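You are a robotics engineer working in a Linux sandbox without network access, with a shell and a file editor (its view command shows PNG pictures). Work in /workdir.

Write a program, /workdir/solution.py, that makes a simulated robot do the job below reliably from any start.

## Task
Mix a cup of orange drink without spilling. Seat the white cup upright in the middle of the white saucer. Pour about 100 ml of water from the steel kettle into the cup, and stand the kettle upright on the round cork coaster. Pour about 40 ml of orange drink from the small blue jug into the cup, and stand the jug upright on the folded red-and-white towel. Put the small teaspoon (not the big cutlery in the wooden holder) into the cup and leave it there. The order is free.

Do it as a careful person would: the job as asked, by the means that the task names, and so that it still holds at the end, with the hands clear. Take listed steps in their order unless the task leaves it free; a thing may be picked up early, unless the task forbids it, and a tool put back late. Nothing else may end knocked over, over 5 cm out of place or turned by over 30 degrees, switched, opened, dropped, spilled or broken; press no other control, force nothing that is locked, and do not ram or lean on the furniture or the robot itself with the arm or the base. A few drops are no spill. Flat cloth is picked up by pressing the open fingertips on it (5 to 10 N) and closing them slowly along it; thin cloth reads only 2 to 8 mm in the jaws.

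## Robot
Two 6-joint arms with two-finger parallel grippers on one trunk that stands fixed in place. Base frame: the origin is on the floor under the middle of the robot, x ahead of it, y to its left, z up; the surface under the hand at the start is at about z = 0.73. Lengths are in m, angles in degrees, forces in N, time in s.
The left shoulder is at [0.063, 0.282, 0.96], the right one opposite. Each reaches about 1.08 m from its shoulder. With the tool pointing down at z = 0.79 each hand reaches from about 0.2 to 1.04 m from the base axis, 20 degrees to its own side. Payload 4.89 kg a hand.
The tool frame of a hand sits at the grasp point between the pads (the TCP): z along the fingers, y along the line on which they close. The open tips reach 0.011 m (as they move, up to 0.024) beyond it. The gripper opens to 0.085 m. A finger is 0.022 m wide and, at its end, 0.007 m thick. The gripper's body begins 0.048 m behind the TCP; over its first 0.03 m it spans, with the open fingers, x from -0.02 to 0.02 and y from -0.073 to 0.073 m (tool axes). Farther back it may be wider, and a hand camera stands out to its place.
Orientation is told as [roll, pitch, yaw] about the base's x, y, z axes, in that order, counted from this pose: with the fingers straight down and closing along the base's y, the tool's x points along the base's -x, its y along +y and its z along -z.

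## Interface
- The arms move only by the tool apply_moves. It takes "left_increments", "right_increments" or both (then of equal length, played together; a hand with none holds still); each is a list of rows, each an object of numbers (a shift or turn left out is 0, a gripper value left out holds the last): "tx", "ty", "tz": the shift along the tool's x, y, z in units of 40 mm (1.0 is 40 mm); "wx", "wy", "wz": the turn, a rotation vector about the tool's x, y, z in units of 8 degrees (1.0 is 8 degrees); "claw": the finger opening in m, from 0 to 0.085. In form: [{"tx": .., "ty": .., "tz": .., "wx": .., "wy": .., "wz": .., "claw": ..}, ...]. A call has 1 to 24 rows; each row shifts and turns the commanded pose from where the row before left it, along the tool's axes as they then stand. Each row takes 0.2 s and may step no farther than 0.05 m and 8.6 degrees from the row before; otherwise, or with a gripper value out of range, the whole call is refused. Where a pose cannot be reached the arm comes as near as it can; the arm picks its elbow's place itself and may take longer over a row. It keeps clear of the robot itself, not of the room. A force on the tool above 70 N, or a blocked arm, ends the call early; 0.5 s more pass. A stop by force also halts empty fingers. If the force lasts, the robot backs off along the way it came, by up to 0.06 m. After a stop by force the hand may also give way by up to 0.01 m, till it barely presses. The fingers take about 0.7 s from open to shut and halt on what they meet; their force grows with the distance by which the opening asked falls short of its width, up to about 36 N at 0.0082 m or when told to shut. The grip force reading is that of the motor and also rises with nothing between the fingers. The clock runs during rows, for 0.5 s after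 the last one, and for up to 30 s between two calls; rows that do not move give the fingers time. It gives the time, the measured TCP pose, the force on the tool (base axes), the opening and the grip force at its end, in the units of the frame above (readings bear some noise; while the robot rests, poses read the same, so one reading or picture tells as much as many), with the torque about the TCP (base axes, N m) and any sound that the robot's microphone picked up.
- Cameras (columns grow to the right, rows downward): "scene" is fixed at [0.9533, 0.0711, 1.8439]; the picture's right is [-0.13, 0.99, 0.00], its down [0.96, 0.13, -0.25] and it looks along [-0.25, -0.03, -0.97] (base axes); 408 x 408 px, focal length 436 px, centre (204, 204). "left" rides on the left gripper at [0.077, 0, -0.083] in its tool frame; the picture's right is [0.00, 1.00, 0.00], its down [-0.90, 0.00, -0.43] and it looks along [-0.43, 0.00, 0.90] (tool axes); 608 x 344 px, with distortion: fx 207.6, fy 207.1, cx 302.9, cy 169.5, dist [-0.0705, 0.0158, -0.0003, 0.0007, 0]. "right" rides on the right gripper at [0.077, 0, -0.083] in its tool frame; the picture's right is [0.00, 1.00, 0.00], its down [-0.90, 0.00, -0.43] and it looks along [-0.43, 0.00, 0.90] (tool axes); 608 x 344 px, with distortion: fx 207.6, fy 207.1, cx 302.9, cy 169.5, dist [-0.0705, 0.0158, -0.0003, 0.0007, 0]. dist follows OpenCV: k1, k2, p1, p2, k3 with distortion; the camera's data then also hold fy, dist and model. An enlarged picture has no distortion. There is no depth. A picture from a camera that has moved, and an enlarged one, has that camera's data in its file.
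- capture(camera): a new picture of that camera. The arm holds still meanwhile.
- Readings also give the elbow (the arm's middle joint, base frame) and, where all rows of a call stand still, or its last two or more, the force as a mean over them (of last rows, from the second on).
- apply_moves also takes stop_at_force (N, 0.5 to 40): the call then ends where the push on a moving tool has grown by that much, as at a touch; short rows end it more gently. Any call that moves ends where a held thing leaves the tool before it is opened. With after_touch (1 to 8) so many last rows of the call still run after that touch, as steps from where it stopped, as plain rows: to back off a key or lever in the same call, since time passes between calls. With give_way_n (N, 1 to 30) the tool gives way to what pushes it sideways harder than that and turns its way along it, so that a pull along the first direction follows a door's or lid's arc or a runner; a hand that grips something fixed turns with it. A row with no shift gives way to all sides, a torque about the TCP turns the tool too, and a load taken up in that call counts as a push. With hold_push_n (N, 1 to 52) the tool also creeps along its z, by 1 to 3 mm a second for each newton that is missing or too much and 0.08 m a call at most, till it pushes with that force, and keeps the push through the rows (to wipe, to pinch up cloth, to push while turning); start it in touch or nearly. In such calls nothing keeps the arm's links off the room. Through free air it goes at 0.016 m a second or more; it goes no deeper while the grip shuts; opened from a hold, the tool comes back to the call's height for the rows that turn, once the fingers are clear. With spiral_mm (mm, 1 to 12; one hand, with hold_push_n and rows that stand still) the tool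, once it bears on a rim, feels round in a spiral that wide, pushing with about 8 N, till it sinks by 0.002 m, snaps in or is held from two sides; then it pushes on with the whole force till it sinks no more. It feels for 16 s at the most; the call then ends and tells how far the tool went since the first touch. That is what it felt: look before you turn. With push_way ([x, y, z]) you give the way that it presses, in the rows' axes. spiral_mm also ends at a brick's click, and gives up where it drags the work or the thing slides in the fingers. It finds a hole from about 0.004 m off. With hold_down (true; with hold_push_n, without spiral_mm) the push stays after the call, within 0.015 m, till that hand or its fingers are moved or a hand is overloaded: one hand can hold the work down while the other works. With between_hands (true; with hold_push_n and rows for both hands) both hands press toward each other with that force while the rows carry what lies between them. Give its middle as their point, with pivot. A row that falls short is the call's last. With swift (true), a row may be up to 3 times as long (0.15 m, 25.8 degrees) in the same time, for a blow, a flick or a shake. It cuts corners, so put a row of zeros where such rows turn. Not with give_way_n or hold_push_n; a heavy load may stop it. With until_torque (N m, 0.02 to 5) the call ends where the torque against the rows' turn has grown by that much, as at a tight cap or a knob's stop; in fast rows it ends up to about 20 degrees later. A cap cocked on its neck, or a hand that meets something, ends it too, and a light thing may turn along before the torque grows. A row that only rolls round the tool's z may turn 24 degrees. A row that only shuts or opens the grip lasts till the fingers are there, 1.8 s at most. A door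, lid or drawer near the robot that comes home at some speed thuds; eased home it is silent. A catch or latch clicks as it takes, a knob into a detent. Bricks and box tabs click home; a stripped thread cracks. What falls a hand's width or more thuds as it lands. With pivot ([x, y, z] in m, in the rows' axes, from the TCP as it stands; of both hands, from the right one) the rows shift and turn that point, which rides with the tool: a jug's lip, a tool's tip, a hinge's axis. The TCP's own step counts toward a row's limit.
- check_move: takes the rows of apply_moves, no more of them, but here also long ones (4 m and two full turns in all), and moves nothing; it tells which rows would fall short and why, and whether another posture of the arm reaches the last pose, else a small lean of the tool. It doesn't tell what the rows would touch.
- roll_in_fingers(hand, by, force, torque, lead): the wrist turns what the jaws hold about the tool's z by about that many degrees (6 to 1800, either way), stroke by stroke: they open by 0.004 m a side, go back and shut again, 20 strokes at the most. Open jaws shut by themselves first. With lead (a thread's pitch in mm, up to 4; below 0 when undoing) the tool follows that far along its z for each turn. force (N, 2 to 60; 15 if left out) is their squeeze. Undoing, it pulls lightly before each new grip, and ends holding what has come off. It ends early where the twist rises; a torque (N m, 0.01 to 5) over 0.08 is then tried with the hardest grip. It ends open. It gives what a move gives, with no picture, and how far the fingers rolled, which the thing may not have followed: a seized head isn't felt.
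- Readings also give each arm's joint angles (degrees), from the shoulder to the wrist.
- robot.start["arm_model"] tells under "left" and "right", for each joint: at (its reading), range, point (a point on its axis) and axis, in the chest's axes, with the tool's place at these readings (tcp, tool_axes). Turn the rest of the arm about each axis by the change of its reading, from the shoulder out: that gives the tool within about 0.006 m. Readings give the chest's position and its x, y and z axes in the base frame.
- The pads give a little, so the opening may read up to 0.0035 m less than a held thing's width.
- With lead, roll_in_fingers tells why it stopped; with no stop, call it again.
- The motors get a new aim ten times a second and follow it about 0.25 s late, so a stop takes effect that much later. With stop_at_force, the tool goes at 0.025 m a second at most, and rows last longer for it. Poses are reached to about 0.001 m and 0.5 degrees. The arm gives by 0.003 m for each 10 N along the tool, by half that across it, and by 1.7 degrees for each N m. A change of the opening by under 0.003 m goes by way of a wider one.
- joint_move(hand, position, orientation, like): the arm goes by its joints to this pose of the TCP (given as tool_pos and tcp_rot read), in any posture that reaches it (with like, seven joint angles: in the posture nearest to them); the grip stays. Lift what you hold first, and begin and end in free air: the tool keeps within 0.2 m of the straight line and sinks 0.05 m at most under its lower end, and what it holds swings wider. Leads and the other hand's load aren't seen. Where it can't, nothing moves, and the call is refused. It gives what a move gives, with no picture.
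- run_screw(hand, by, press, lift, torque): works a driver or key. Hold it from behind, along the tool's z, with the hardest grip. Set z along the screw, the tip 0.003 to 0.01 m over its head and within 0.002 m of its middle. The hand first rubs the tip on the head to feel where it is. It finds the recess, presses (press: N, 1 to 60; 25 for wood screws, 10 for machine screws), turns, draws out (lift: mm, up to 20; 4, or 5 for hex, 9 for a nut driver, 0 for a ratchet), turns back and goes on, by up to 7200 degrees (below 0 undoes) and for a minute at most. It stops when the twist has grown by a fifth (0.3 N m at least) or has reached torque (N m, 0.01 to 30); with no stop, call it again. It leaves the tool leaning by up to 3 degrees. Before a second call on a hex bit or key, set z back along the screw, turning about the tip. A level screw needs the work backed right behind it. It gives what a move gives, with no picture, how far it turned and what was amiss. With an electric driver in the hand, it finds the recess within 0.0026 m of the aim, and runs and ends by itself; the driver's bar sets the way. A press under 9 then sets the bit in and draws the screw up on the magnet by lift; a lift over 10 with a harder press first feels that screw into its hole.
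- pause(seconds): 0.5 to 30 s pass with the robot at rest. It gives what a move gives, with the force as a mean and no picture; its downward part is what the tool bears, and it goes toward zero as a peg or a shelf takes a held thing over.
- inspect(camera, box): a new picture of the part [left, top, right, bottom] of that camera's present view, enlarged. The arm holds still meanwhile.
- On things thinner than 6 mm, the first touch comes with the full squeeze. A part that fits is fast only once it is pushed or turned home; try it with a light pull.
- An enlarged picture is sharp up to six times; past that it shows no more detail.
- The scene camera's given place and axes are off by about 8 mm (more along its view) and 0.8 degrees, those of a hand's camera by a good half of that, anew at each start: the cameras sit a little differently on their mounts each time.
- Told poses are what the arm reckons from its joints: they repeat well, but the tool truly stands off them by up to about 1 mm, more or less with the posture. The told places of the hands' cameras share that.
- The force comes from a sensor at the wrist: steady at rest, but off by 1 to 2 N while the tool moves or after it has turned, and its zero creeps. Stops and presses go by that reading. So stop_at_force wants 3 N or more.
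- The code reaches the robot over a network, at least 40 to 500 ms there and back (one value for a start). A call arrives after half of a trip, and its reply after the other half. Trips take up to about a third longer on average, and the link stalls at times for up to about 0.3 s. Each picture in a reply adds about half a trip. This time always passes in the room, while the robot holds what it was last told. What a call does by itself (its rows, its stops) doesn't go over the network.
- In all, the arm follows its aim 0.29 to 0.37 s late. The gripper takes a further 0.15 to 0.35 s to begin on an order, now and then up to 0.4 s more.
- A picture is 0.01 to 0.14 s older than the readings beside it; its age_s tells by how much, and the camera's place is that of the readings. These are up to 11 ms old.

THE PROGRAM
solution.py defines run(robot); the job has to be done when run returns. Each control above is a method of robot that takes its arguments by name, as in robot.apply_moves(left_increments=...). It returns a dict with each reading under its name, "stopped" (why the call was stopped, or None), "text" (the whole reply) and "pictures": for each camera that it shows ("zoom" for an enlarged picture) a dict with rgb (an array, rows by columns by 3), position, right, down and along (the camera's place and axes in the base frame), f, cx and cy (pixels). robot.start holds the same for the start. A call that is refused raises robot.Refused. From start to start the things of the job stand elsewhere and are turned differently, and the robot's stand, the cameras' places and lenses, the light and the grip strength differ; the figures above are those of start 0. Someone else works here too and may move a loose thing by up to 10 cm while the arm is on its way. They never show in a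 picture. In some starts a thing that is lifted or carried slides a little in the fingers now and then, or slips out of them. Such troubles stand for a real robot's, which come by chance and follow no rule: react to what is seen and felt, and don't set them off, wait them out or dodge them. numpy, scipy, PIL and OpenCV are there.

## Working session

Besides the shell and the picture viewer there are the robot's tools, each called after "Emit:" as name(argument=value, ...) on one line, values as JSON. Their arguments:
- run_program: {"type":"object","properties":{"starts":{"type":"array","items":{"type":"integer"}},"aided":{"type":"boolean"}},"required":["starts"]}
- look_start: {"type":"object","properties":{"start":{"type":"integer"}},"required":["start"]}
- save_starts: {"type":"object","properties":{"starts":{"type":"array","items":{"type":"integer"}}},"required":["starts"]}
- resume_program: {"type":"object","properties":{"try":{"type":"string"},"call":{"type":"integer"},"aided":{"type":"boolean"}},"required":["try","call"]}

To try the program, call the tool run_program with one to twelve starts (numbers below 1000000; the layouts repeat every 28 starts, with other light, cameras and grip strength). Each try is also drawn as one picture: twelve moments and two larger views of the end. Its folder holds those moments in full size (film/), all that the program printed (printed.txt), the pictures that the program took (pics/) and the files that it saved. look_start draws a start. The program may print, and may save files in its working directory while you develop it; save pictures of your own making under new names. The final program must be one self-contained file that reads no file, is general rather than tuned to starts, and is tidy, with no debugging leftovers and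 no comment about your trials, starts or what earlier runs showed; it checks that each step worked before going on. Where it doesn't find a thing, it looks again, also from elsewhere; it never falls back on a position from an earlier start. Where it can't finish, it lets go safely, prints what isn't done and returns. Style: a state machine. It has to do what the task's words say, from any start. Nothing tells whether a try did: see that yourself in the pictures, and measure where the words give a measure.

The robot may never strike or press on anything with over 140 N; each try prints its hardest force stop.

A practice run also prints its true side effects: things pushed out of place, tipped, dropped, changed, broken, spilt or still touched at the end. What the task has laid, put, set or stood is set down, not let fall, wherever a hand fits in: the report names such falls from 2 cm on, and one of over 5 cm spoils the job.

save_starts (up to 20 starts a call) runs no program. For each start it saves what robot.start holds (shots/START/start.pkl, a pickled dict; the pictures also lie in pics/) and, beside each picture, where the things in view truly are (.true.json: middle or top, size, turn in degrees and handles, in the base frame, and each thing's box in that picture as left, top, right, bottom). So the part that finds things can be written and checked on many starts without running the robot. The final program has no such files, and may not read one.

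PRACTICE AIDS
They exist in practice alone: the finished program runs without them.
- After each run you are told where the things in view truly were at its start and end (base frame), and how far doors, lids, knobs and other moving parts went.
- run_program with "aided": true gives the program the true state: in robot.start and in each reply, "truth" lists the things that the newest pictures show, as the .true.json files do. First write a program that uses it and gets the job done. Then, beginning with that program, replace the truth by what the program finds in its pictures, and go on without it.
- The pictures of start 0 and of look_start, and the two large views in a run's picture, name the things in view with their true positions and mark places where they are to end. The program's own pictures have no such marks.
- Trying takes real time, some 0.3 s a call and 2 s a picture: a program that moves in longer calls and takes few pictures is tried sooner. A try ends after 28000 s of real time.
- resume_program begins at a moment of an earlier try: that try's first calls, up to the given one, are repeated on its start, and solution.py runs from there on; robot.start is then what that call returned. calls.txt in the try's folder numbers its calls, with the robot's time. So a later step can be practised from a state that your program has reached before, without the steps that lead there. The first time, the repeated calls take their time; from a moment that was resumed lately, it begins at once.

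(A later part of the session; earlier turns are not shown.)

```bash
cd /workdir && ls -la . src my runs && cat src/10_head.py
```

```text
.:
total 48
drwxr-xr-x  8 agent agent  4096 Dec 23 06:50 .
drwxr-xr-x 22 root  root   4096 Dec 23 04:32 ..
drwxr-xr-x  2 agent agent  4096 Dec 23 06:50 my
drwxr-xr-x  2 agent agent  4096 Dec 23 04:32 pics
drwxr-xr-x 12 agent agent  4096 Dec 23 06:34 runs
drwxr-xr-x 42 agent agent  4096 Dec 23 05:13 shots
-rw-r--r--  1 agent agent 16019 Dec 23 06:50 solution.py
drwxr-xr-x  2 agent agent  4096 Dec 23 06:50 src
drwxr-xr-x  3 agent agent  4096 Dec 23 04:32 start0

my:
total 8768
drwxr-xr-x 2 agent agent    4096 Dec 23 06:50 .
drwxr-xr-x 8 agent agent    4096 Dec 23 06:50 ..
-rw-r--r-- 1 agent agent    1544 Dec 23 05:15 e1.py
-rw-r--r-- 1 agent agent     886 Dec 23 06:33 e10.py
-rw-r--r-- 1 agent agent    2159 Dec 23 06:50 e11.py
-rw-r--r-- 1 agent agent    1362 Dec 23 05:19 e2.py
-rw-r--r-- 1 agent agent    1340 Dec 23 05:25 e3.py
-rw-r--r-- 1 agent agent    1355 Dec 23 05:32 e4.py
-rw-r--r-- 1 agent agent    1420 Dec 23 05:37 e5.py
-rw-r--r-- 1 agent agent    1037 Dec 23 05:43 e6.py
-rw-r--r-- 1 agent agent    1455 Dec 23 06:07 e7.py
-rw-r--r-- 1 agent agent    1067 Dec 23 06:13 e8.py
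-rw-r--r-- 1 agent agent    1968 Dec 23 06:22 e9.py
-rw-r--r-- 1 agent agent 1398202 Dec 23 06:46 m.png
-rw-r--r-- 1 agent agent     766 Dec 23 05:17 mont.py
-rw-r--r-- 1 agent agent    1910 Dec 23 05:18 rect.py
-rw-r--r-- 1 agent agent     440 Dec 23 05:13 sheet.py
-rw-r--r-- 1 agent agent 3289916 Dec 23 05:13 sheet0.png
-rw-r--r-- 1 agent agent 3141468 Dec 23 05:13 sheet1.png
-rw-r--r-- 1 agent agent 1054527 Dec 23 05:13 sheet2.png
-rw-r--r-- 1 agent agent     565 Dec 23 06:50 t.py
-rw-r--r-- 1 agent agent     707 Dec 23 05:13 tab.py
-rw-r--r-- 1 agent agent     702 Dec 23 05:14 tab2.py
-rw-r--r-- 1 agent agent    7767 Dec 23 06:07 x_base.py

runs:
total 48
drwxr-xr-x 12 agent agent 4096 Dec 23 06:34 .
drwxr-xr-x  8 agent agent 4096 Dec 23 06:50 ..
drwxr-xr-x  4 agent agent 4096 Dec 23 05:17 003_start17
drwxr-xr-x  4 agent agent 4096 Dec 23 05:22 004_start24
drwxr-xr-x  4 agent agent 4096 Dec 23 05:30 005_start22
drwxr-xr-x  4 agent agent 4096 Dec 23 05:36 006_start22
drwxr-xr-x  4 agent agent 4096 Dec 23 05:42 007_start22
drwxr-xr-x  4 agent agent 4096 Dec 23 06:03 008_start22
drwxr-xr-x  4 agent agent 4096 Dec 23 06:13 009_start1
drwxr-xr-x  4 agent agent 4096 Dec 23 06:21 010_start1
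drwxr-xr-x  4 agent agent 4096 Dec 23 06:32 011_start1
drwxr-xr-x  4 agent agent 4096 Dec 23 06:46 012_start1

src:
total 24
drwxr-xr-x 2 agent agent 4096 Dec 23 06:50 .
drwxr-xr-x 8 agent agent 4096 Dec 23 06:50 ..
-rw-r--r-- 1 agent agent 3948 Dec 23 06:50 10_head.py
-rw-r--r-- 1 agent agent 9912 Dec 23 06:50 40_arm.py
"""Mix a cup of orange drink: cup on saucer, drink and water into it, teaspoon in.

The hand cameras find each thing by fitting its shape to the pictures. One hand pours while
the other watches the level in the cup. The job runs as a state machine (see Job, at the end).
Lengths are in metres, angles in degrees, volumes in millilitres; poses are 4 x 4 matrices.
"""
import itertools
import math
import warnings

import cv2
import numpy as np
from scipy.optimize import least_squares
from scipy.spatial.transform import Rotation

warnings.filterwarnings("ignore", message="Gimbal lock")

DRINK_ML = 40.0
WATER_ML = 100.0


class Trouble(Exception):
    """A step did not work out."""


class Slipped(Trouble):
    """What the hand carried has left it."""


# ---------------------------------------------------------------- geometry

X, Y, Z = np.eye(3)
TOOL_DOWN = np.diag([-1.0, 1.0, -1.0])


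def heading(degrees):
    a = np.radians(degrees)
    return np.stack([np.cos(a), np.sin(a), np.zeros_like(a)], axis=-1)


def bearing(vector):
    return math.degrees(math.atan2(vector[1], vector[0]))


def wrap(degrees):
    return (degrees + 180.0) % 360.0 - 180.0


def unit(vector):
    return vector / np.linalg.norm(vector, axis=-1, keepdims=True)


def pose_of(place, axes=np.eye(3)):
    pose = np.eye(4)
    pose[:3, :3], pose[:3, 3] = axes, place
    return pose


def turn(axis, degrees):
    return pose_of((0, 0, 0), Rotation.from_rotvec(axis * degrees, degrees=True).as_matrix())


def turn_about(point, axis, degrees):
    return pose_of(point) @ turn(axis, degrees) @ pose_of(-point)


def nudge(step):
    """The pose of a shift (first three numbers) and a rotation vector (last three)."""
    return pose_of(step[:3], Rotation.from_rotvec(step[3:], degrees=True).as_matrix())


def standing(place, yaw):
    return pose_of(place) @ turn(Z, yaw)


def pointing(place, z, x):
    """The pose at a place with its z along z and its x as near to x as may be."""
    z = unit(np.asarray(z, float))
    x = unit(x - z * (x @ z))
    return pose_of(place, np.column_stack([x, np.cross(z, x), z]))


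def yaw_of(pose):
    return bearing(pose[:3, 1]) - 90.0


def tilt_of(pose):
    return math.degrees(math.acos(min(1.0, pose[2, 2])))


def carried(pose, points):
    return points @ pose[:3, :3].T + pose[:3, 3]


def apart(a, b):
    """The distance and the angle between two poses, or two stacks of them."""
    trace = np.einsum("...ij,...ij->...", a[..., :3, :3], b[..., :3, :3])
    angle = np.degrees(np.arccos(np.clip((trace - 1) / 2, -1, 1)))
    return np.linalg.norm(a[..., :3, 3] - b[..., :3, 3], axis=-1), angle


def flat_distance(a, b):
    return float(np.linalg.norm(a[:2, 3] - b[:2, 3]))


def between(a, b, shares):
    shares = np.atleast_1d(shares)[:, None]
    spin = Rotation.from_matrix(b[:3, :3] @ a[:3, :3].T).as_rotvec()
    poses = np.tile(np.eye(4), (len(shares), 1, 1))
    poses[:, :3, :3] = Rotation.from_rotvec(shares * spin).as_matrix() @ a[:3, :3]
    poses[:, :3, 3] = a[:3, 3] + shares * (b[:3, 3] - a[:3, 3])
    return poses


def line(*poses):
    """A dense path of straight legs through these poses."""
    path = [poses[0][None]]
    for a, b in zip(poses, poses[1:]):
        distance, angle = apart(a, b)
        count = max(1, math.ceil(distance / 0.015), math.ceil(angle / 4))
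        path.append(between(a, b, np.arange(1, count + 1) / count))
    return np.concatenate(path)


def raised(pose, height):
    return pose_of(Z * height) @ pose


def backed(pose, distance):
    return pose @ pose_of(-Z * distance)


def rings(profile, count):
    """Points round the z axis for each (radius, height) of a profile."""
    around = heading(np.arange(count) * 360.0 / count)
    return np.concatenate([around * radius + Z * height for radius, height in profile])


def balls(points, radius):
    points = np.asarray(points, float)
    return np.column_stack([points, np.full(len(points), radius)])
```

```bash
cd /workdir && cat src/40_arm.py && cat my/e11.py
```

```text
# ---------------------------------------------------------------- arms

OPEN = 0.085
CAMERA_MOUNT = pointing((0.077, 0, -0.083), (-0.4322, 0, 0.9018), Y)
FAST, CAREFUL, SLOW = (0.040, 7.5), (0.025, 5.0), (0.008, 2.0)    # metres and degrees a row
NO_LOAD = np.zeros((0, 4))


class Arm:
    """One arm: its kinematics, its bulk as a set of balls, and its moves."""

    def __init__(self, link, side):
        self.link, self.side = link, side
        self.inward = 1.0 if side == "right" else -1.0
        model = link.robot.start["arm_model"][side]
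        points, axes = np.array(model["point"]), np.array(model["axis"])
        self.base = points[0] + link.reading["chest position"]
        self.upper = np.linalg.norm(np.cross(points[3] - points[1], axes[1]))
        self.fore = np.linalg.norm(np.cross(points[4] - points[3], axes[1]))
        self.offset = abs((points[5] - points[0]) @ axes[1])
        self.wrist = abs((points[6] - points[5]) @ axes[5])
        self.length = np.linalg.norm(np.cross(model["tcp"] - points[5], axes[5]))
        self.limits = np.delete(model["range"], 2, axis=0) + [3.0, -3.0]
        self.limits[2, 0] = 14.0
        self.holds = None
        self.load = NO_LOAD
        self.home = pose_of((0.42, -0.52 * self.inward, 1.16), TOOL_DOWN)
        self.flipped_home = pointing((0.66, -0.50 * self.inward, 1.20), X, Z)

    def read(self, name):
        return np.array(self.link.reading[f"{self.side}_{name}"])

    @property
    def pose(self):
        axes = Rotation.from_euler("xyz", self.read("tcp_rot"), degrees=True).as_matrix()
        return pose_of(self.read("tool_pos"), axes @ TOOL_DOWN)

    @property
    def angles(self):
        return np.delete(self.read("joint angles"), 2)

    @property
    def flipped(self):
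        return self.angles[4] < 0

    @property
    def opening(self):
        return float(self.read("grip_width"))

    def frames(self, angles):
        """For rows of joint angles: the inward axis, elbow, wrist, wrist axis and tool pose."""
        swing, lift, elbow, pitch, fold, roll = np.radians(angles).T[..., None]
        ahead = heading(np.degrees(self.inward * swing[:, 0]))
        inward = self.inward * np.cross(Z, ahead)
        middle = self.base + self.upper * (np.sin(lift) * ahead + np.cos(lift) * Z)
        wrist = middle + self.fore * (np.sin(lift + elbow) * ahead + np.cos(lift + elbow) * Z)
        droop = lift + elbow - pitch
        axis = np.cos(droop) * ahead - np.sin(droop) * Z
        z = np.cos(fold) * inward - np.sin(fold) * (np.cos(droop) * Z + np.sin(droop) * ahead)
        x = -np.cos(roll) * axis - self.inward * np.sin(roll) * np.cross(z, axis)
        tool = np.tile(np.eye(4), (len(angles), 1, 1))
        tool[:, :3, :3] = np.stack([x, np.cross(z, x), z], axis=-1)
        tool[:, :3, 3] = wrist + self.offset * inward + self.wrist * axis + self.length * z
        return inward, middle, wrist, axis, tool

    def solve(self, poses, flipped=False):
        """Joint angles along a path of poses, or None if the arm cannot follow it."""
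        x, z = poses[:, :3, 0], poses[:, :3, 2]
        reach = poses[:, :3, 3] - self.length * z - self.base
        with np.errstate(invalid="ignore", divide="ignore"):
            swing = (np.arctan2(reach[:, 1], reach[:, 0])
                     - self.inward * np.arcsin(self.offset / np.hypot(*reach[:, :2].T)))
            ahead = heading(np.degrees(swing))
            left = np.cross(Z, ahead)
            fold = np.arccos(self.inward * (z * left).sum(1)) * (-1 if flipped else 1)
            axis = np.cross(z, left) / np.sin(fold)[:, None]
            droop = np.arctan2(-axis[:, 2], (axis * ahead).sum(1))
            wrist = reach - self.wrist * axis
            out, up = (wrist * ahead).sum(1), wrist[:, 2]
            elbow = np.arccos((out ** 2 + up ** 2 - self.upper ** 2 - self.fore ** 2)
                              / (2 * self.upper * self.fore))
        lift = np.arctan2(out, up) - np.arctan2(self.fore * np.sin(elbow),
                                                self.upper + self.fore * np.cos(elbow))
        roll = np.arctan2(-(np.cross(axis, x) * z).sum(1), -(axis * x).sum(1))
        angles = np.degrees(np.column_stack([self.inward * swing, lift, elbow,
                                             lift + elbow - droop, fold, self.inward * roll]))
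        centre = self.limits[3].mean()
        angles[:, 3] = wrap(angles[:, 3] - centre) + centre
        within = (angles > self.limits[:, 0]) & (angles < self.limits[:, 1])
        if not within.all() or np.abs(np.sin(fold)).min() < 0.25:
            return None
        return angles if np.abs(np.diff(angles, axis=0)).max(initial=0) < 90 else None

    def bulk(self, angles, opening, load):
        """Balls (x, y, z, radius) that cover the links, and others for hand and load."""
        inward, middle, wrist, axis, tool = self.frames(angles)
        knee = wrist + self.offset * inward
        z = tool[:, :3, 2]
        links = [(self.base + 0.138 * inward, middle + 0.138 * inward, 0.062, 6),
                 (middle + 0.15 * inward, middle, 0.066, 3),
                 (middle, wrist, 0.048, 8),
                 (wrist - 0.02 * inward, knee, 0.048, 4),
                 (knee - 0.02 * axis, knee + self.wrist * axis, 0.048, 3),
                 (tool[:, :3, 3] - (self.length + 0.02) * z, tool[:, :3, 3] - 0.15 * z, 0.048, 4)]
        arm = np.concatenate([
            np.concatenate([np.linspace(a, b, count, axis=1),
                            np.full((len(angles), count, 1), radius)], axis=2)
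            for a, b, radius, count in links], axis=1)
        jaw = opening / 2
        finger = np.array([(0, jaw + 0.005, 0.003, 0.012), (0, jaw + 0.008, -0.018, 0.014),
                           (0, jaw / 2 + 0.033, -0.042, 0.018), (0, 0.05, -0.068, 0.022)])
        local = np.concatenate([finger, finger * [1, -1, 1, 1],
                                [(0, 0, -0.115, 0.042), (0, 0, -0.095, 0.036),
                                 (0.082, 0, -0.094, 0.030)], load])
        hand = np.tile(local, (len(angles), 1, 1))
        hand[..., :3] = np.einsum("nij,mj->nmi", tool[:, :3, :3], local[:, :3]) + tool[:, None, :3, 3]
        return arm, hand

    def bulk_now(self):
        return np.concatenate(self.bulk(self.angles[None], self.opening, self.load), axis=1)[0]

    def send(self, rows, **options):
        """Run rows; the answer is why they stopped, or None."""
        stopped = self.link.call("apply_moves", **{f"{self.side}_increments": rows}, **options)["stopped"]
        if self.holds and (self.opening < self.holds.least_width or "left" in (stopped or "").split(":")[-1]):
            raise Slipped(f"the {self.holds.name} left the {self.side} hand")
        return stopped

    def rows_through(self, poses):
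        rows, before = [], self.pose
        for pose in poses:
            step = np.linalg.inv(before) @ pose
            spin = Rotation.from_matrix(step[:3, :3]).as_rotvec(degrees=True)
            rows.append(dict(zip(("tx", "ty", "tz", "wx", "wy", "wz"),
                                 [*(step[:3, 3] / 0.04).tolist(), *(spin / 8).tolist()])))
            before = pose
        return rows

    def follow(self, path, pace=FAST, touch=None):
        """Follow a path with soft starts and stops. With touch (N), True if it ended at one."""
        path = np.concatenate([self.pose[None], path[1:]])
        distance, angle = apart(path[:-1], path[1:])
        marks = np.concatenate([[0], np.cumsum(np.maximum(distance / pace[0], angle / pace[1]) + 1e-9)])
        calls = math.ceil(marks[-1] / 21)
        share = marks[-1] / calls
        speeds = np.ones(1)
        while speeds.sum() < share or len(speeds) < min(4, 3 * share):
            count = len(speeds) + 1
            speeds = np.minimum(1, np.minimum(np.arange(1, count + 1), np.arange(count, 0, -1)) / 3)
        for call in range(calls):
            at = np.interp(share * (call + np.cumsum(speeds) / speeds.sum()), marks, np.arange(len(path)))
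            legs = np.minimum(at.astype(int), len(path) - 2)
            poses = [between(path[leg], path[leg + 1], part - leg)[0] for leg, part in zip(legs, at)]
            stopped = self.send(self.rows_through(poses), **({"stop_at_force": touch} if touch else {}))
            if stopped and touch and "as much as was asked" in stopped:
                return True
            distance, angle = apart(self.pose, poses[-1])
            if stopped or distance > 0.009 or angle > 4.0:
                raise Trouble(f"the {self.side} arm did not get through: {stopped or 'it fell short'}")
        return False

    def move(self, pose, pace=FAST, touch=None):
        return self.follow(line(self.pose, pose), pace, touch)

    def grip(self, opening):
        self.send([{"claw": float(np.clip(opening, 0, OPEN))}])

    def switch_wrist(self):
        """Go from one home pose to the other, which turns the wrist over."""
        pose = self.home if self.flipped else self.flipped_home
        like = np.insert(self.solve(pose[None], not self.flipped)[0], 2, 0.0)
        angles = Rotation.from_matrix(pose[:3, :3] @ TOOL_DOWN).as_euler("xyz", degrees=True)
        self.link.call("joint_move", hand=self.side, position=pose[:3, 3].tolist(),
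                       orientation=angles.tolist(), like=like.tolist())
        if np.abs(self.angles - np.delete(like, 2)).max() > 10:
            raise Trouble(f"the {self.side} wrist did not turn over")


class Link:
    """The robot, with its newest readings."""

    def __init__(self, robot):
        self.robot = robot
        self.reading = dict(robot.start)

    def call(self, control, **arguments):
        try:
            reply = getattr(self.robot, control)(**arguments)
        except self.robot.Refused as refusal:
            raise Trouble(f"{control} was refused: {refusal}") from refusal
        self.reading.update(reply)
        return reply

import pickle
def T(r,name):
    c=[t for t in r['truth'] if t['name']==name]; return c[-1] if c else None
def run(robot):
    link=Link(robot); L=Arm(link,'left'); R=Arm(link,'right'); out={}; tr={}
    lens=robot.start['pictures']['left']
    def snap(arm,name,box):
        r=link.call('inspect',camera=arm.side,box=[int(v) for v in box]); out[name]=dict(pic=r['pictures']['zoom'],tool=arm.pose,side=arm.side)
        for t in r['truth']: tr[t['name']]=t
    def jgo(arm,P):
        q=arm.solve(P[None])[0]; arm.follow(arm.frames(np.linspace(arm.angles,q,30))[4])
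    def look(arm,name,target,half,dist,steep,roll=0,above=18,az=None):
        for s in (steep,steep+10,steep+20,steep+30,steep+40):
            a=bearing(target-arm.base) if az is None else az
            sight=heading(a)*math.sin(math.radians(s))-Z*math.cos(math.radians(s))
            cam=pointing(target-sight*dist,sight,heading(a+90))@turn(Z,roll)@turn(X,-above)
            P=cam@np.linalg.inv(CAMERA_MOUNT)
            if arm.solve(P[None]) is not None and P[2,3]>0.96: break
        else: return
        jgo(arm,P)
        v=lens['cy']-207*math.tan(math.radians(above)); h=207*half/dist/math.cos(math.radians(above))**2
        snap(arm,name,[303-h,max(0,v-h),303+h,v+h])
    for t in robot.start['truth']: tr[t['name']]=t
    for x,z in ((0.5,1.2),(0.78,1.17)):
        for arm,y in ((L,0.22),(R,-0.16)) if L.pose[1,3]<0.22 or 1 else ():
            jgo(arm,pose_of((x,y,z),TOOL_DOWN))
        for arm in (L,R): snap(arm,f'survey_{arm.side}_{x}',[125,0,483,203])
    c=lambda n,k=0: np.array(tr[n].get('centre',tr[n].get('top')))
    for arm,other in ((L,R),(R,L)):
        jgo(other,other.home)
        for i,(d,s,roll,ab) in enumerate(((0.36,10,0,25),(0.33,20,70,5),(0.5,20,-70,20),(0.36,35,0,5))):
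            look(arm,f'cal_{arm.side}_{i}',c('saucer'),0.09,d,s,roll,ab)
        for n in (('cup','milk jug','teaspoon') if arm is L else ('coaster','folded tea towel','electric kettle')):
            look(arm,'look_'+n,c(n),0.22 if 'kettle' in n else 0.16,0.42 if 'kettle' in n else 0.36,20 if 'kettle' in n else 0)
    pickle.dump(dict(views=out,truth=tr),open('data.pkl','wb'))
```

Emit:
run_program(starts=[0,10], aided=true)

```text
start 0: the program ran to its end; ended at 68 s after 35 calls; force stops 0; side effects: none; picture: runs/013_start0/film.png
truly, at the start (base frame, m): cup middle [0.624, 0.223, 0.762], turned -161.0 degrees; saucer top [0.855, 0.222, 0.735], turned -155.0 degrees; electric kettle middle [0.956, -0.115, 0.831], turned -12.0 degrees; coaster middle [0.726, -0.056, 0.733], turned 135.0 degrees; milk jug middle [0.557, -0.002, 0.78], turned 82.0 degrees; folded tea towel middle [0.576, -0.248, 0.738], turned 176.0 degrees; teaspoon middle [0.541, 0.371, 0.737], turned 123.0 degrees; silver sachet middle [0.787, 0.398, 0.733]; kettle lid middle [0.921, -0.107, 0.924], turned to -0.0 degrees (shut 0.0, open 82.0)
truly, at the end (base frame, m): cup middle [0.624, 0.223, 0.762], turned -161.0 degrees; saucer top [0.855, 0.222, 0.735], turned -155.0 degrees; electric kettle middle [0.956, -0.115, 0.831], turned -12.0 degrees; coaster middle [0.726, -0.056, 0.733], turned 135.0 degrees; milk jug middle [0.557, -0.002, 0.78], turned 82.0 degrees; folded tea towel middle [0.576, -0.248, 0.738], turned 176.0 degrees; teaspoon middle [0.541, 0.371, 0.737], turned 123.0 degrees; kettle lid middle [0.921, -0.107, 0.924], turned to -0.0 degrees (shut 0.0, open 82.0); kettle switch middle [1.011, -0.126, 0.929], turned to -0.0 degrees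 (shut 0.0, open 14.0)
truly, parts that move: kettle lid turns from 0 (shut) to 82 (open) degrees: -0 at the start, -0 to -0 on the way, -0 at the end; kettle switch turns from 0 (shut) to 14 (open) degrees: -0 at the start, -0 to -0 on the way, -0 at the end

start 10: the program ran to its end; ended at 60 s after 34 calls; force stops 0; side effects: none; picture: runs/013_start10/film.png
truly, at the start (base frame, m): cup middle [0.669, 0.336, 0.762], turned -102.0 degrees; saucer top [0.801, 0.036, 0.735], turned -134.0 degrees; electric kettle middle [1.016, -0.109, 0.831], turned 89.0 degrees; coaster middle [0.736, -0.179, 0.733], turned 70.0 degrees; milk jug middle [0.604, -0.028, 0.78], turned -131.0 degrees; folded tea towel middle [0.466, -0.321, 0.738], turned 80.0 degrees; teaspoon middle [0.649, 0.158, 0.737], turned 73.0 degrees; silver sachet middle [0.787, 0.348, 0.733]
truly, at the end (base frame, m): cup middle [0.669, 0.336, 0.762], turned -102.0 degrees; saucer top [0.801, 0.036, 0.735], turned -134.0 degrees; electric kettle middle [1.016, -0.109, 0.831], turned 89.0 degrees; coaster middle [0.736, -0.179, 0.733], turned 70.0 degrees; milk jug middle [0.604, -0.028, 0.78], turned -131.0 degrees; folded tea towel middle [0.466, -0.321, 0.738], turned 80.0 degrees; teaspoon middle [0.649, 0.158, 0.737], turned 73.0 degrees; kettle lid middle [1.015, -0.144, 0.924], turned to -0.0 degrees (shut 0.0, open 82.0); kettle switch middle [1.017, -0.052, 0.929], turned to -0.0 degrees (shut 0.0, open 14.0); matt spoon middle [1.047, 0.116, 0.805], turned -35.0 degrees; matt fork middle [1.055, 0.114, 0.806], turned -51.0 degrees; matt spoon middle [1.05, 0.123, 0.802], turned -41.0 degrees
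truly, parts that move: kettle switch turns from 0 (shut) to 14 (open) degrees: -0 at the start, -0 to -0 on the way, -0 at the end; kettle lid turns from 0 (shut) to 82 (open) degrees: -0 at the start, -0 to -0 on the way, -0 at the end
```

Emit:
run_program(starts=[3,5,12,20,26,36], aided=true)

```text
start 3: the program ran to its end; ended at 70 s after 35 calls; force stops 0; side effects: none; picture: runs/014_start3/film.png
truly, at the start (base frame, m): cup middle [0.628, 0.407, 0.762], turned 75.0 degrees; saucer top [0.774, 0.2, 0.735], turned -90.0 degrees; electric kettle middle [0.97, -0.073, 0.831], turned -69.0 degrees; coaster middle [0.767, -0.002, 0.733], turned 109.0 degrees; milk jug middle [0.487, 0.09, 0.78], turned 43.0 degrees; folded tea towel middle [0.595, -0.327, 0.738], turned -176.0 degrees; teaspoon middle [0.632, 0.107, 0.737], turned 86.0 degrees; kettle lid middle [0.958, -0.04, 0.924], turned to -0.0 degrees (shut 0.0, open 82.0); silver sachet middle [0.787, 0.348, 0.733]
truly, at the end (base frame, m): cup middle [0.628, 0.407, 0.762], turned 75.0 degrees; saucer top [0.774, 0.2, 0.735], turned -90.0 degrees; electric kettle middle [0.97, -0.073, 0.831], turned -69.0 degrees; coaster middle [0.767, -0.002, 0.733], turned 109.0 degrees; milk jug middle [0.487, 0.09, 0.78], turned 43.0 degrees; folded tea towel middle [0.595, -0.327, 0.738], turned -176.0 degrees; teaspoon middle [0.632, 0.107, 0.737], turned 86.0 degrees; kettle switch middle [0.991, -0.126, 0.929], turned to -0.0 degrees (shut 0.0, open 14.0); kettle lid middle [0.958, -0.04, 0.924], turned to -0.0 degrees (shut 0.0, open 82.0)
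truly, parts that move: kettle lid turns from 0 (shut) to 82 (open) degrees: -0 at the start, -0 to -0 on the way, -0 at the end; kettle switch turns from 0 (shut) to 14 (open) degrees: -0 at the start, -0 to -0 on the way, -0 at the end

start 5: the program ran to its end; ended at 54 s after 34 calls; force stops 0; side effects: none; picture: runs/014_start5/film.png
truly, at the start (base frame, m): cup middle [0.569, 0.165, 0.762], turned -90.0 degrees; saucer top [0.727, 0.157, 0.735], turned 87.0 degrees; electric kettle middle [0.914, -0.149, 0.831], turned 110.0 degrees; coaster middle [0.668, -0.121, 0.733], turned 117.0 degrees; milk jug middle [0.568, 0.028, 0.78], turned 24.0 degrees; folded tea towel middle [0.575, -0.34, 0.738], turned 70.0 degrees; teaspoon middle [0.496, 0.265, 0.737], turned 180.0 degrees; kettle switch middle [0.894, -0.096, 0.929], turned to -0.0 degrees (shut 0.0, open 14.0); kettle lid middle [0.925, -0.182, 0.924], turned to -0.0 degrees (shut 0.0, open 82.0); saucer middle [0.727, 0.157, 0.741], turned 87.0 degrees; silver sachet middle [0.787, 0.298, 0.733]
truly, at the end (base frame, m): cup middle [0.569, 0.165, 0.762], turned -90.0 degrees; saucer top [0.727, 0.157, 0.735], turned 87.0 degrees; electric kettle middle [0.914, -0.149, 0.831], turned 110.0 degrees; coaster middle [0.668, -0.121, 0.733], turned 117.0 degrees; milk jug middle [0.568, 0.028, 0.78], turned 24.0 degrees; folded tea towel middle [0.575, -0.34, 0.738], turned 70.0 degrees; teaspoon middle [0.496, 0.265, 0.737], turned 180.0 degrees; kettle switch middle [0.894, -0.096, 0.929], turned to -0.0 degrees (shut 0.0, open 14.0); kettle lid middle [0.925, -0.182, 0.924], turned to -0.0 degrees (shut 0.0, open 82.0)
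truly, parts that move: kettle switch turns from 0 (shut) to 14 (open) degrees: -0 at the start, -0 to -0 on the way, -0 at the end; kettle lid turns from 0 (shut) to 82 (open) degrees: -0 at the start, -0 to -0 on the way, -0 at the end

start 12: the program ran to its end; ended at 61 s after 35 calls; force stops 0; side effects: none; picture: runs/014_start12/film.png
truly, at the start (base frame, m): cup middle [0.629, 0.233, 0.762], turned -54.0 degrees; saucer top [0.815, 0.147, 0.735], turned -22.0 degrees; electric kettle middle [0.968, -0.195, 0.831], turned -15.0 degrees; coaster middle [0.742, -0.158, 0.733], turned -83.0 degrees; milk jug middle [0.627, 0.064, 0.78], turned -110.0 degrees; folded tea towel middle [0.503, -0.328, 0.738], turned 63.0 degrees; teaspoon middle [0.464, -0.081, 0.737], turned -62.0 degrees; silver sachet middle [0.787, 0.348, 0.733]; kettle lid middle [0.934, -0.185, 0.924], turned to -0.0 degrees (shut 0.0, open 82.0); saucer middle [0.815, 0.147, 0.741], turned -22.0 degrees
truly, at the end (base frame, m): cup middle [0.629, 0.233, 0.762], turned -54.0 degrees; saucer top [0.815, 0.147, 0.735], turned -22.0 degrees; electric kettle middle [0.968, -0.195, 0.831], turned -15.0 degrees; coaster middle [0.742, -0.158, 0.733], turned -83.0 degrees; milk jug middle [0.627, 0.064, 0.78], turned -110.0 degrees; folded tea towel middle [0.503, -0.328, 0.738], turned 63.0 degrees; teaspoon middle [0.464, -0.081, 0.737], turned -62.0 degrees; kettle lid middle [0.934, -0.185, 0.924], turned to -0.0 degrees (shut 0.0, open 82.0); kettle switch middle [1.023, -0.209, 0.929], turned to -0.0 degrees (shut 0.0, open 14.0)
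truly, parts that move: kettle lid turns from 0 (shut) to 82 (open) degrees: -0 at the start, -0 to -0 on the way, -0 at the end; kettle switch turns from 0 (shut) to 14 (open) degrees: -0 at the start, -0 to -0 on the way, -0 at the end

start 20: the program ran to its end; ended at 59 s after 35 calls; force stops 0; side effects: none; picture: runs/014_start20/film.png
truly, at the start (base frame, m): cup middle [0.55, 0.215, 0.762], turned -90.0 degrees; saucer top [0.777, 0.222, 0.735], turned 177.0 degrees; electric kettle middle [0.812, 0.011, 0.831], turned -174.0 degrees; coaster middle [0.703, -0.34, 0.733], turned -70.0 degrees; milk jug middle [0.601, 0.052, 0.78], turned -1.0 degrees; folded tea towel middle [0.477, -0.215, 0.738], turned -180.0 degrees; teaspoon middle [0.422, 0.02, 0.737], turned 98.0 degrees; kettle switch middle [0.756, 0.005, 0.929], turned to -0.0 degrees (shut 0.0, open 14.0); kettle lid middle [0.847, 0.014, 0.924], turned to -0.0 degrees (shut 0.0, open 82.0); saucer middle [0.777, 0.222, 0.741], turned 177.0 degrees; silver sachet middle [0.787, 0.348, 0.733]
truly, at the end (base frame, m): cup middle [0.55, 0.215, 0.762], turned -90.0 degrees; saucer top [0.777, 0.222, 0.735], turned 177.0 degrees; electric kettle middle [0.812, 0.011, 0.831], turned -174.0 degrees; coaster middle [0.703, -0.34, 0.733], turned -70.0 degrees; milk jug middle [0.601, 0.052, 0.78], turned -1.0 degrees; folded tea towel middle [0.477, -0.215, 0.738], turned -180.0 degrees; teaspoon middle [0.422, 0.02, 0.737], turned 98.0 degrees; kettle switch middle [0.756, 0.005, 0.929], turned to -0.0 degrees (shut 0.0, open 14.0); kettle lid middle [0.847, 0.014, 0.924], turned to -0.0 degrees (shut 0.0, open 82.0)
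truly, parts that move: kettle switch turns from 0 (shut) to 14 (open) degrees: -0 at the start, -0 to -0 on the way, -0 at the end; kettle lid turns from 0 (shut) to 82 (open) degrees: -0 at the start, -0 to -0 on the way, -0 at the end

start 26: the program ran to its end; ended at 58 s after 35 calls; force stops 0; side effects: none; picture: runs/014_start26/film.png
truly, at the start (base frame, m): cup middle [0.654, 0.15, 0.762], turned -93.0 degrees; saucer top [0.804, 0.223, 0.735], turned 4.0 degrees; electric kettle middle [0.987, -0.122, 0.831], turned 132.0 degrees; coaster middle [0.762, -0.118, 0.733], turned 10.0 degrees; milk jug middle [0.418, -0.059, 0.78], turned -95.0 degrees; folded tea towel middle [0.552, -0.254, 0.738], turned 52.0 degrees; teaspoon middle [0.52, 0.253, 0.737], turned 106.0 degrees; silver sachet middle [0.787, 0.348, 0.733]; saucer middle [0.804, 0.223, 0.741], turned 4.0 degrees; kettle switch middle [0.949, -0.08, 0.929], turned to -0.0 degrees (shut 0.0, open 14.0)
truly, at the end (base frame, m): cup middle [0.654, 0.15, 0.762], turned -93.0 degrees; saucer top [0.804, 0.223, 0.735], turned 4.0 degrees; electric kettle middle [0.987, -0.122, 0.831], turned 132.0 degrees; coaster middle [0.762, -0.118, 0.733], turned 10.0 degrees; milk jug middle [0.418, -0.059, 0.78], turned -95.0 degrees; folded tea towel middle [0.552, -0.254, 0.738], turned 52.0 degrees; teaspoon middle [0.52, 0.253, 0.737], turned 106.0 degrees; kettle switch middle [0.949, -0.08, 0.929], turned to -0.0 degrees (shut 0.0, open 14.0); kettle lid middle [1.01, -0.148, 0.924], turned to -0.0 degrees (shut 0.0, open 82.0)
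truly, parts that move: kettle switch turns from 0 (shut) to 14 (open) degrees: -0 at the start, -0 to -0 on the way, -0 at the end; kettle lid turns from 0 (shut) to 82 (open) degrees: -0 at the start, -0 to -0 on the way, -0 at the end

start 36: the program ran to its end; ended at 53 s after 35 calls; force stops 0; side effects: none; picture: runs/014_start36/film.png
truly, at the start (base frame, m): cup middle [0.598, 0.103, 0.762], turned -22.0 degrees; saucer top [0.781, 0.148, 0.735], turned -72.0 degrees; electric kettle middle [0.862, -0.132, 0.831], turned 88.0 degrees; coaster middle [0.695, -0.087, 0.733], turned 12.0 degrees; milk jug middle [0.436, 0.129, 0.78], turned 59.0 degrees; folded tea towel middle [0.452, -0.171, 0.738], turned -134.0 degrees; teaspoon middle [0.493, 0.296, 0.737], turned 139.0 degrees; kettle lid middle [0.861, -0.167, 0.924], turned to -0.0 degrees (shut 0.0, open 82.0); kettle switch middle [0.864, -0.075, 0.929], turned to -0.0 degrees (shut 0.0, open 14.0); silver sachet middle [0.737, 0.348, 0.733]
truly, at the end (base frame, m): cup middle [0.598, 0.103, 0.762], turned -22.0 degrees; saucer top [0.781, 0.148, 0.735], turned -72.0 degrees; electric kettle middle [0.862, -0.132, 0.831], turned 88.0 degrees; coaster middle [0.695, -0.087, 0.733], turned 12.0 degrees; milk jug middle [0.436, 0.129, 0.78], turned 59.0 degrees; folded tea towel middle [0.452, -0.171, 0.738], turned -134.0 degrees; teaspoon middle [0.493, 0.296, 0.737], turned 139.0 degrees; kettle lid middle [0.861, -0.167, 0.924], turned to -0.0 degrees (shut 0.0, open 82.0); kettle switch middle [0.864, -0.075, 0.929], turned to -0.0 degrees (shut 0.0, open 14.0)
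truly, parts that move: kettle lid turns from 0 (shut) to 82 (open) degrees: -0 at the start, -0 to -0 on the way, -0 at the end; kettle switch turns from 0 (shut) to 14 (open) degrees: -0 at the start, -0 to -0 on the way, -0 at the end
```

```bash
cd /workdir && ls runs/013_start0 runs/013_start0/pics && cat my/mont.py && cat > my/show.py <<'E'
import sys,pickle,cv2,numpy as np
d=pickle.load(open(sys.argv[1]+'/data.pkl','rb'))
names=[n for n in d['views'] if len(sys.argv)<3 or any(a in n for a in sys.argv[2:])]
ims=[]
for n in names:
    im=d['views'][n]['pic']['rgb'].copy(); t=np.zeros((346,608,3),np.uint8); t[:im.shape[0],:im.shape[1]]=im
    cv2.putText(t,n,(5,15),0,0.5,(255,0,0),1); ims.append(t)
while len(ims)%3: ims.append(ims[0]*0)
cv2.imwrite('my/m.png',np.vstack([np.hstack(ims[i:i+3]) for i in range(0,len(ims),3)])[...,::-1])
E
python3 my/show.py runs/013_start0
```

```text
runs/013_start0:
calls.txt
data.pkl
film
film.png
pics
printed.txt
solution.py

runs/013_start0/pics:
000_left.json
000_left.png
000_right.json
000_right.png
000_scene.json
000_scene.png
003_zoom.json
003_zoom.png
004_zoom.json
004_zoom.png
009_zoom.json
009_zoom.png
010_zoom.json
010_zoom.png
014_zoom.json
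014_zoom.png
017_zoom.json
017_zoom.png
019_zoom.json
019_zoom.png
022_zoom.json
022_zoom.png
024_zoom.json
024_zoom.png
027_zoom.json
027_zoom.png
032_zoom.json
032_zoom.png
035_zoom.json
035_zoom.png
037_zoom.json
037_zoom.png
040_zoom.json
040_zoom.png
042_zoom.json
042_zoom.png
045_zoom.json
045_zoom.png
import sys,pickle,cv2,numpy as np
def mont(files,out,cols=2,scale=1.0,gamma=1.0):
    ims=[]
    for f in files:
        im=pickle.load(open(f,'rb'))['pic']['rgb'][...,::-1] if f.endswith('pkl') else cv2.imread(f)
        if gamma!=1: im=(255*(im/255.)**gamma).astype(np.uint8)
        ims.append(cv2.resize(im,None,fx=scale,fy=scale,interpolation=cv2.INTER_AREA if scale<1 else cv2.INTER_CUBIC))
    H=max(i.shape[0] for i in ims); W=max(i.shape[1] for i in ims)
    rows=-(-len(ims)//cols); S=np.zeros((rows*H,cols*W,3),np.uint8)
    for k,i in enumerate(ims): S[k//cols*H:k//cols*H+i.shape[0],k%cols*W:k%cols*W+i.shape[1]]=i
    cv2.imwrite(out,S)
if __name__=='__main__':
    mont(sys.argv[5:],sys.argv[1],int(sys.argv[2]),float(sys.argv[3]),float(sys.argv[4]))
```

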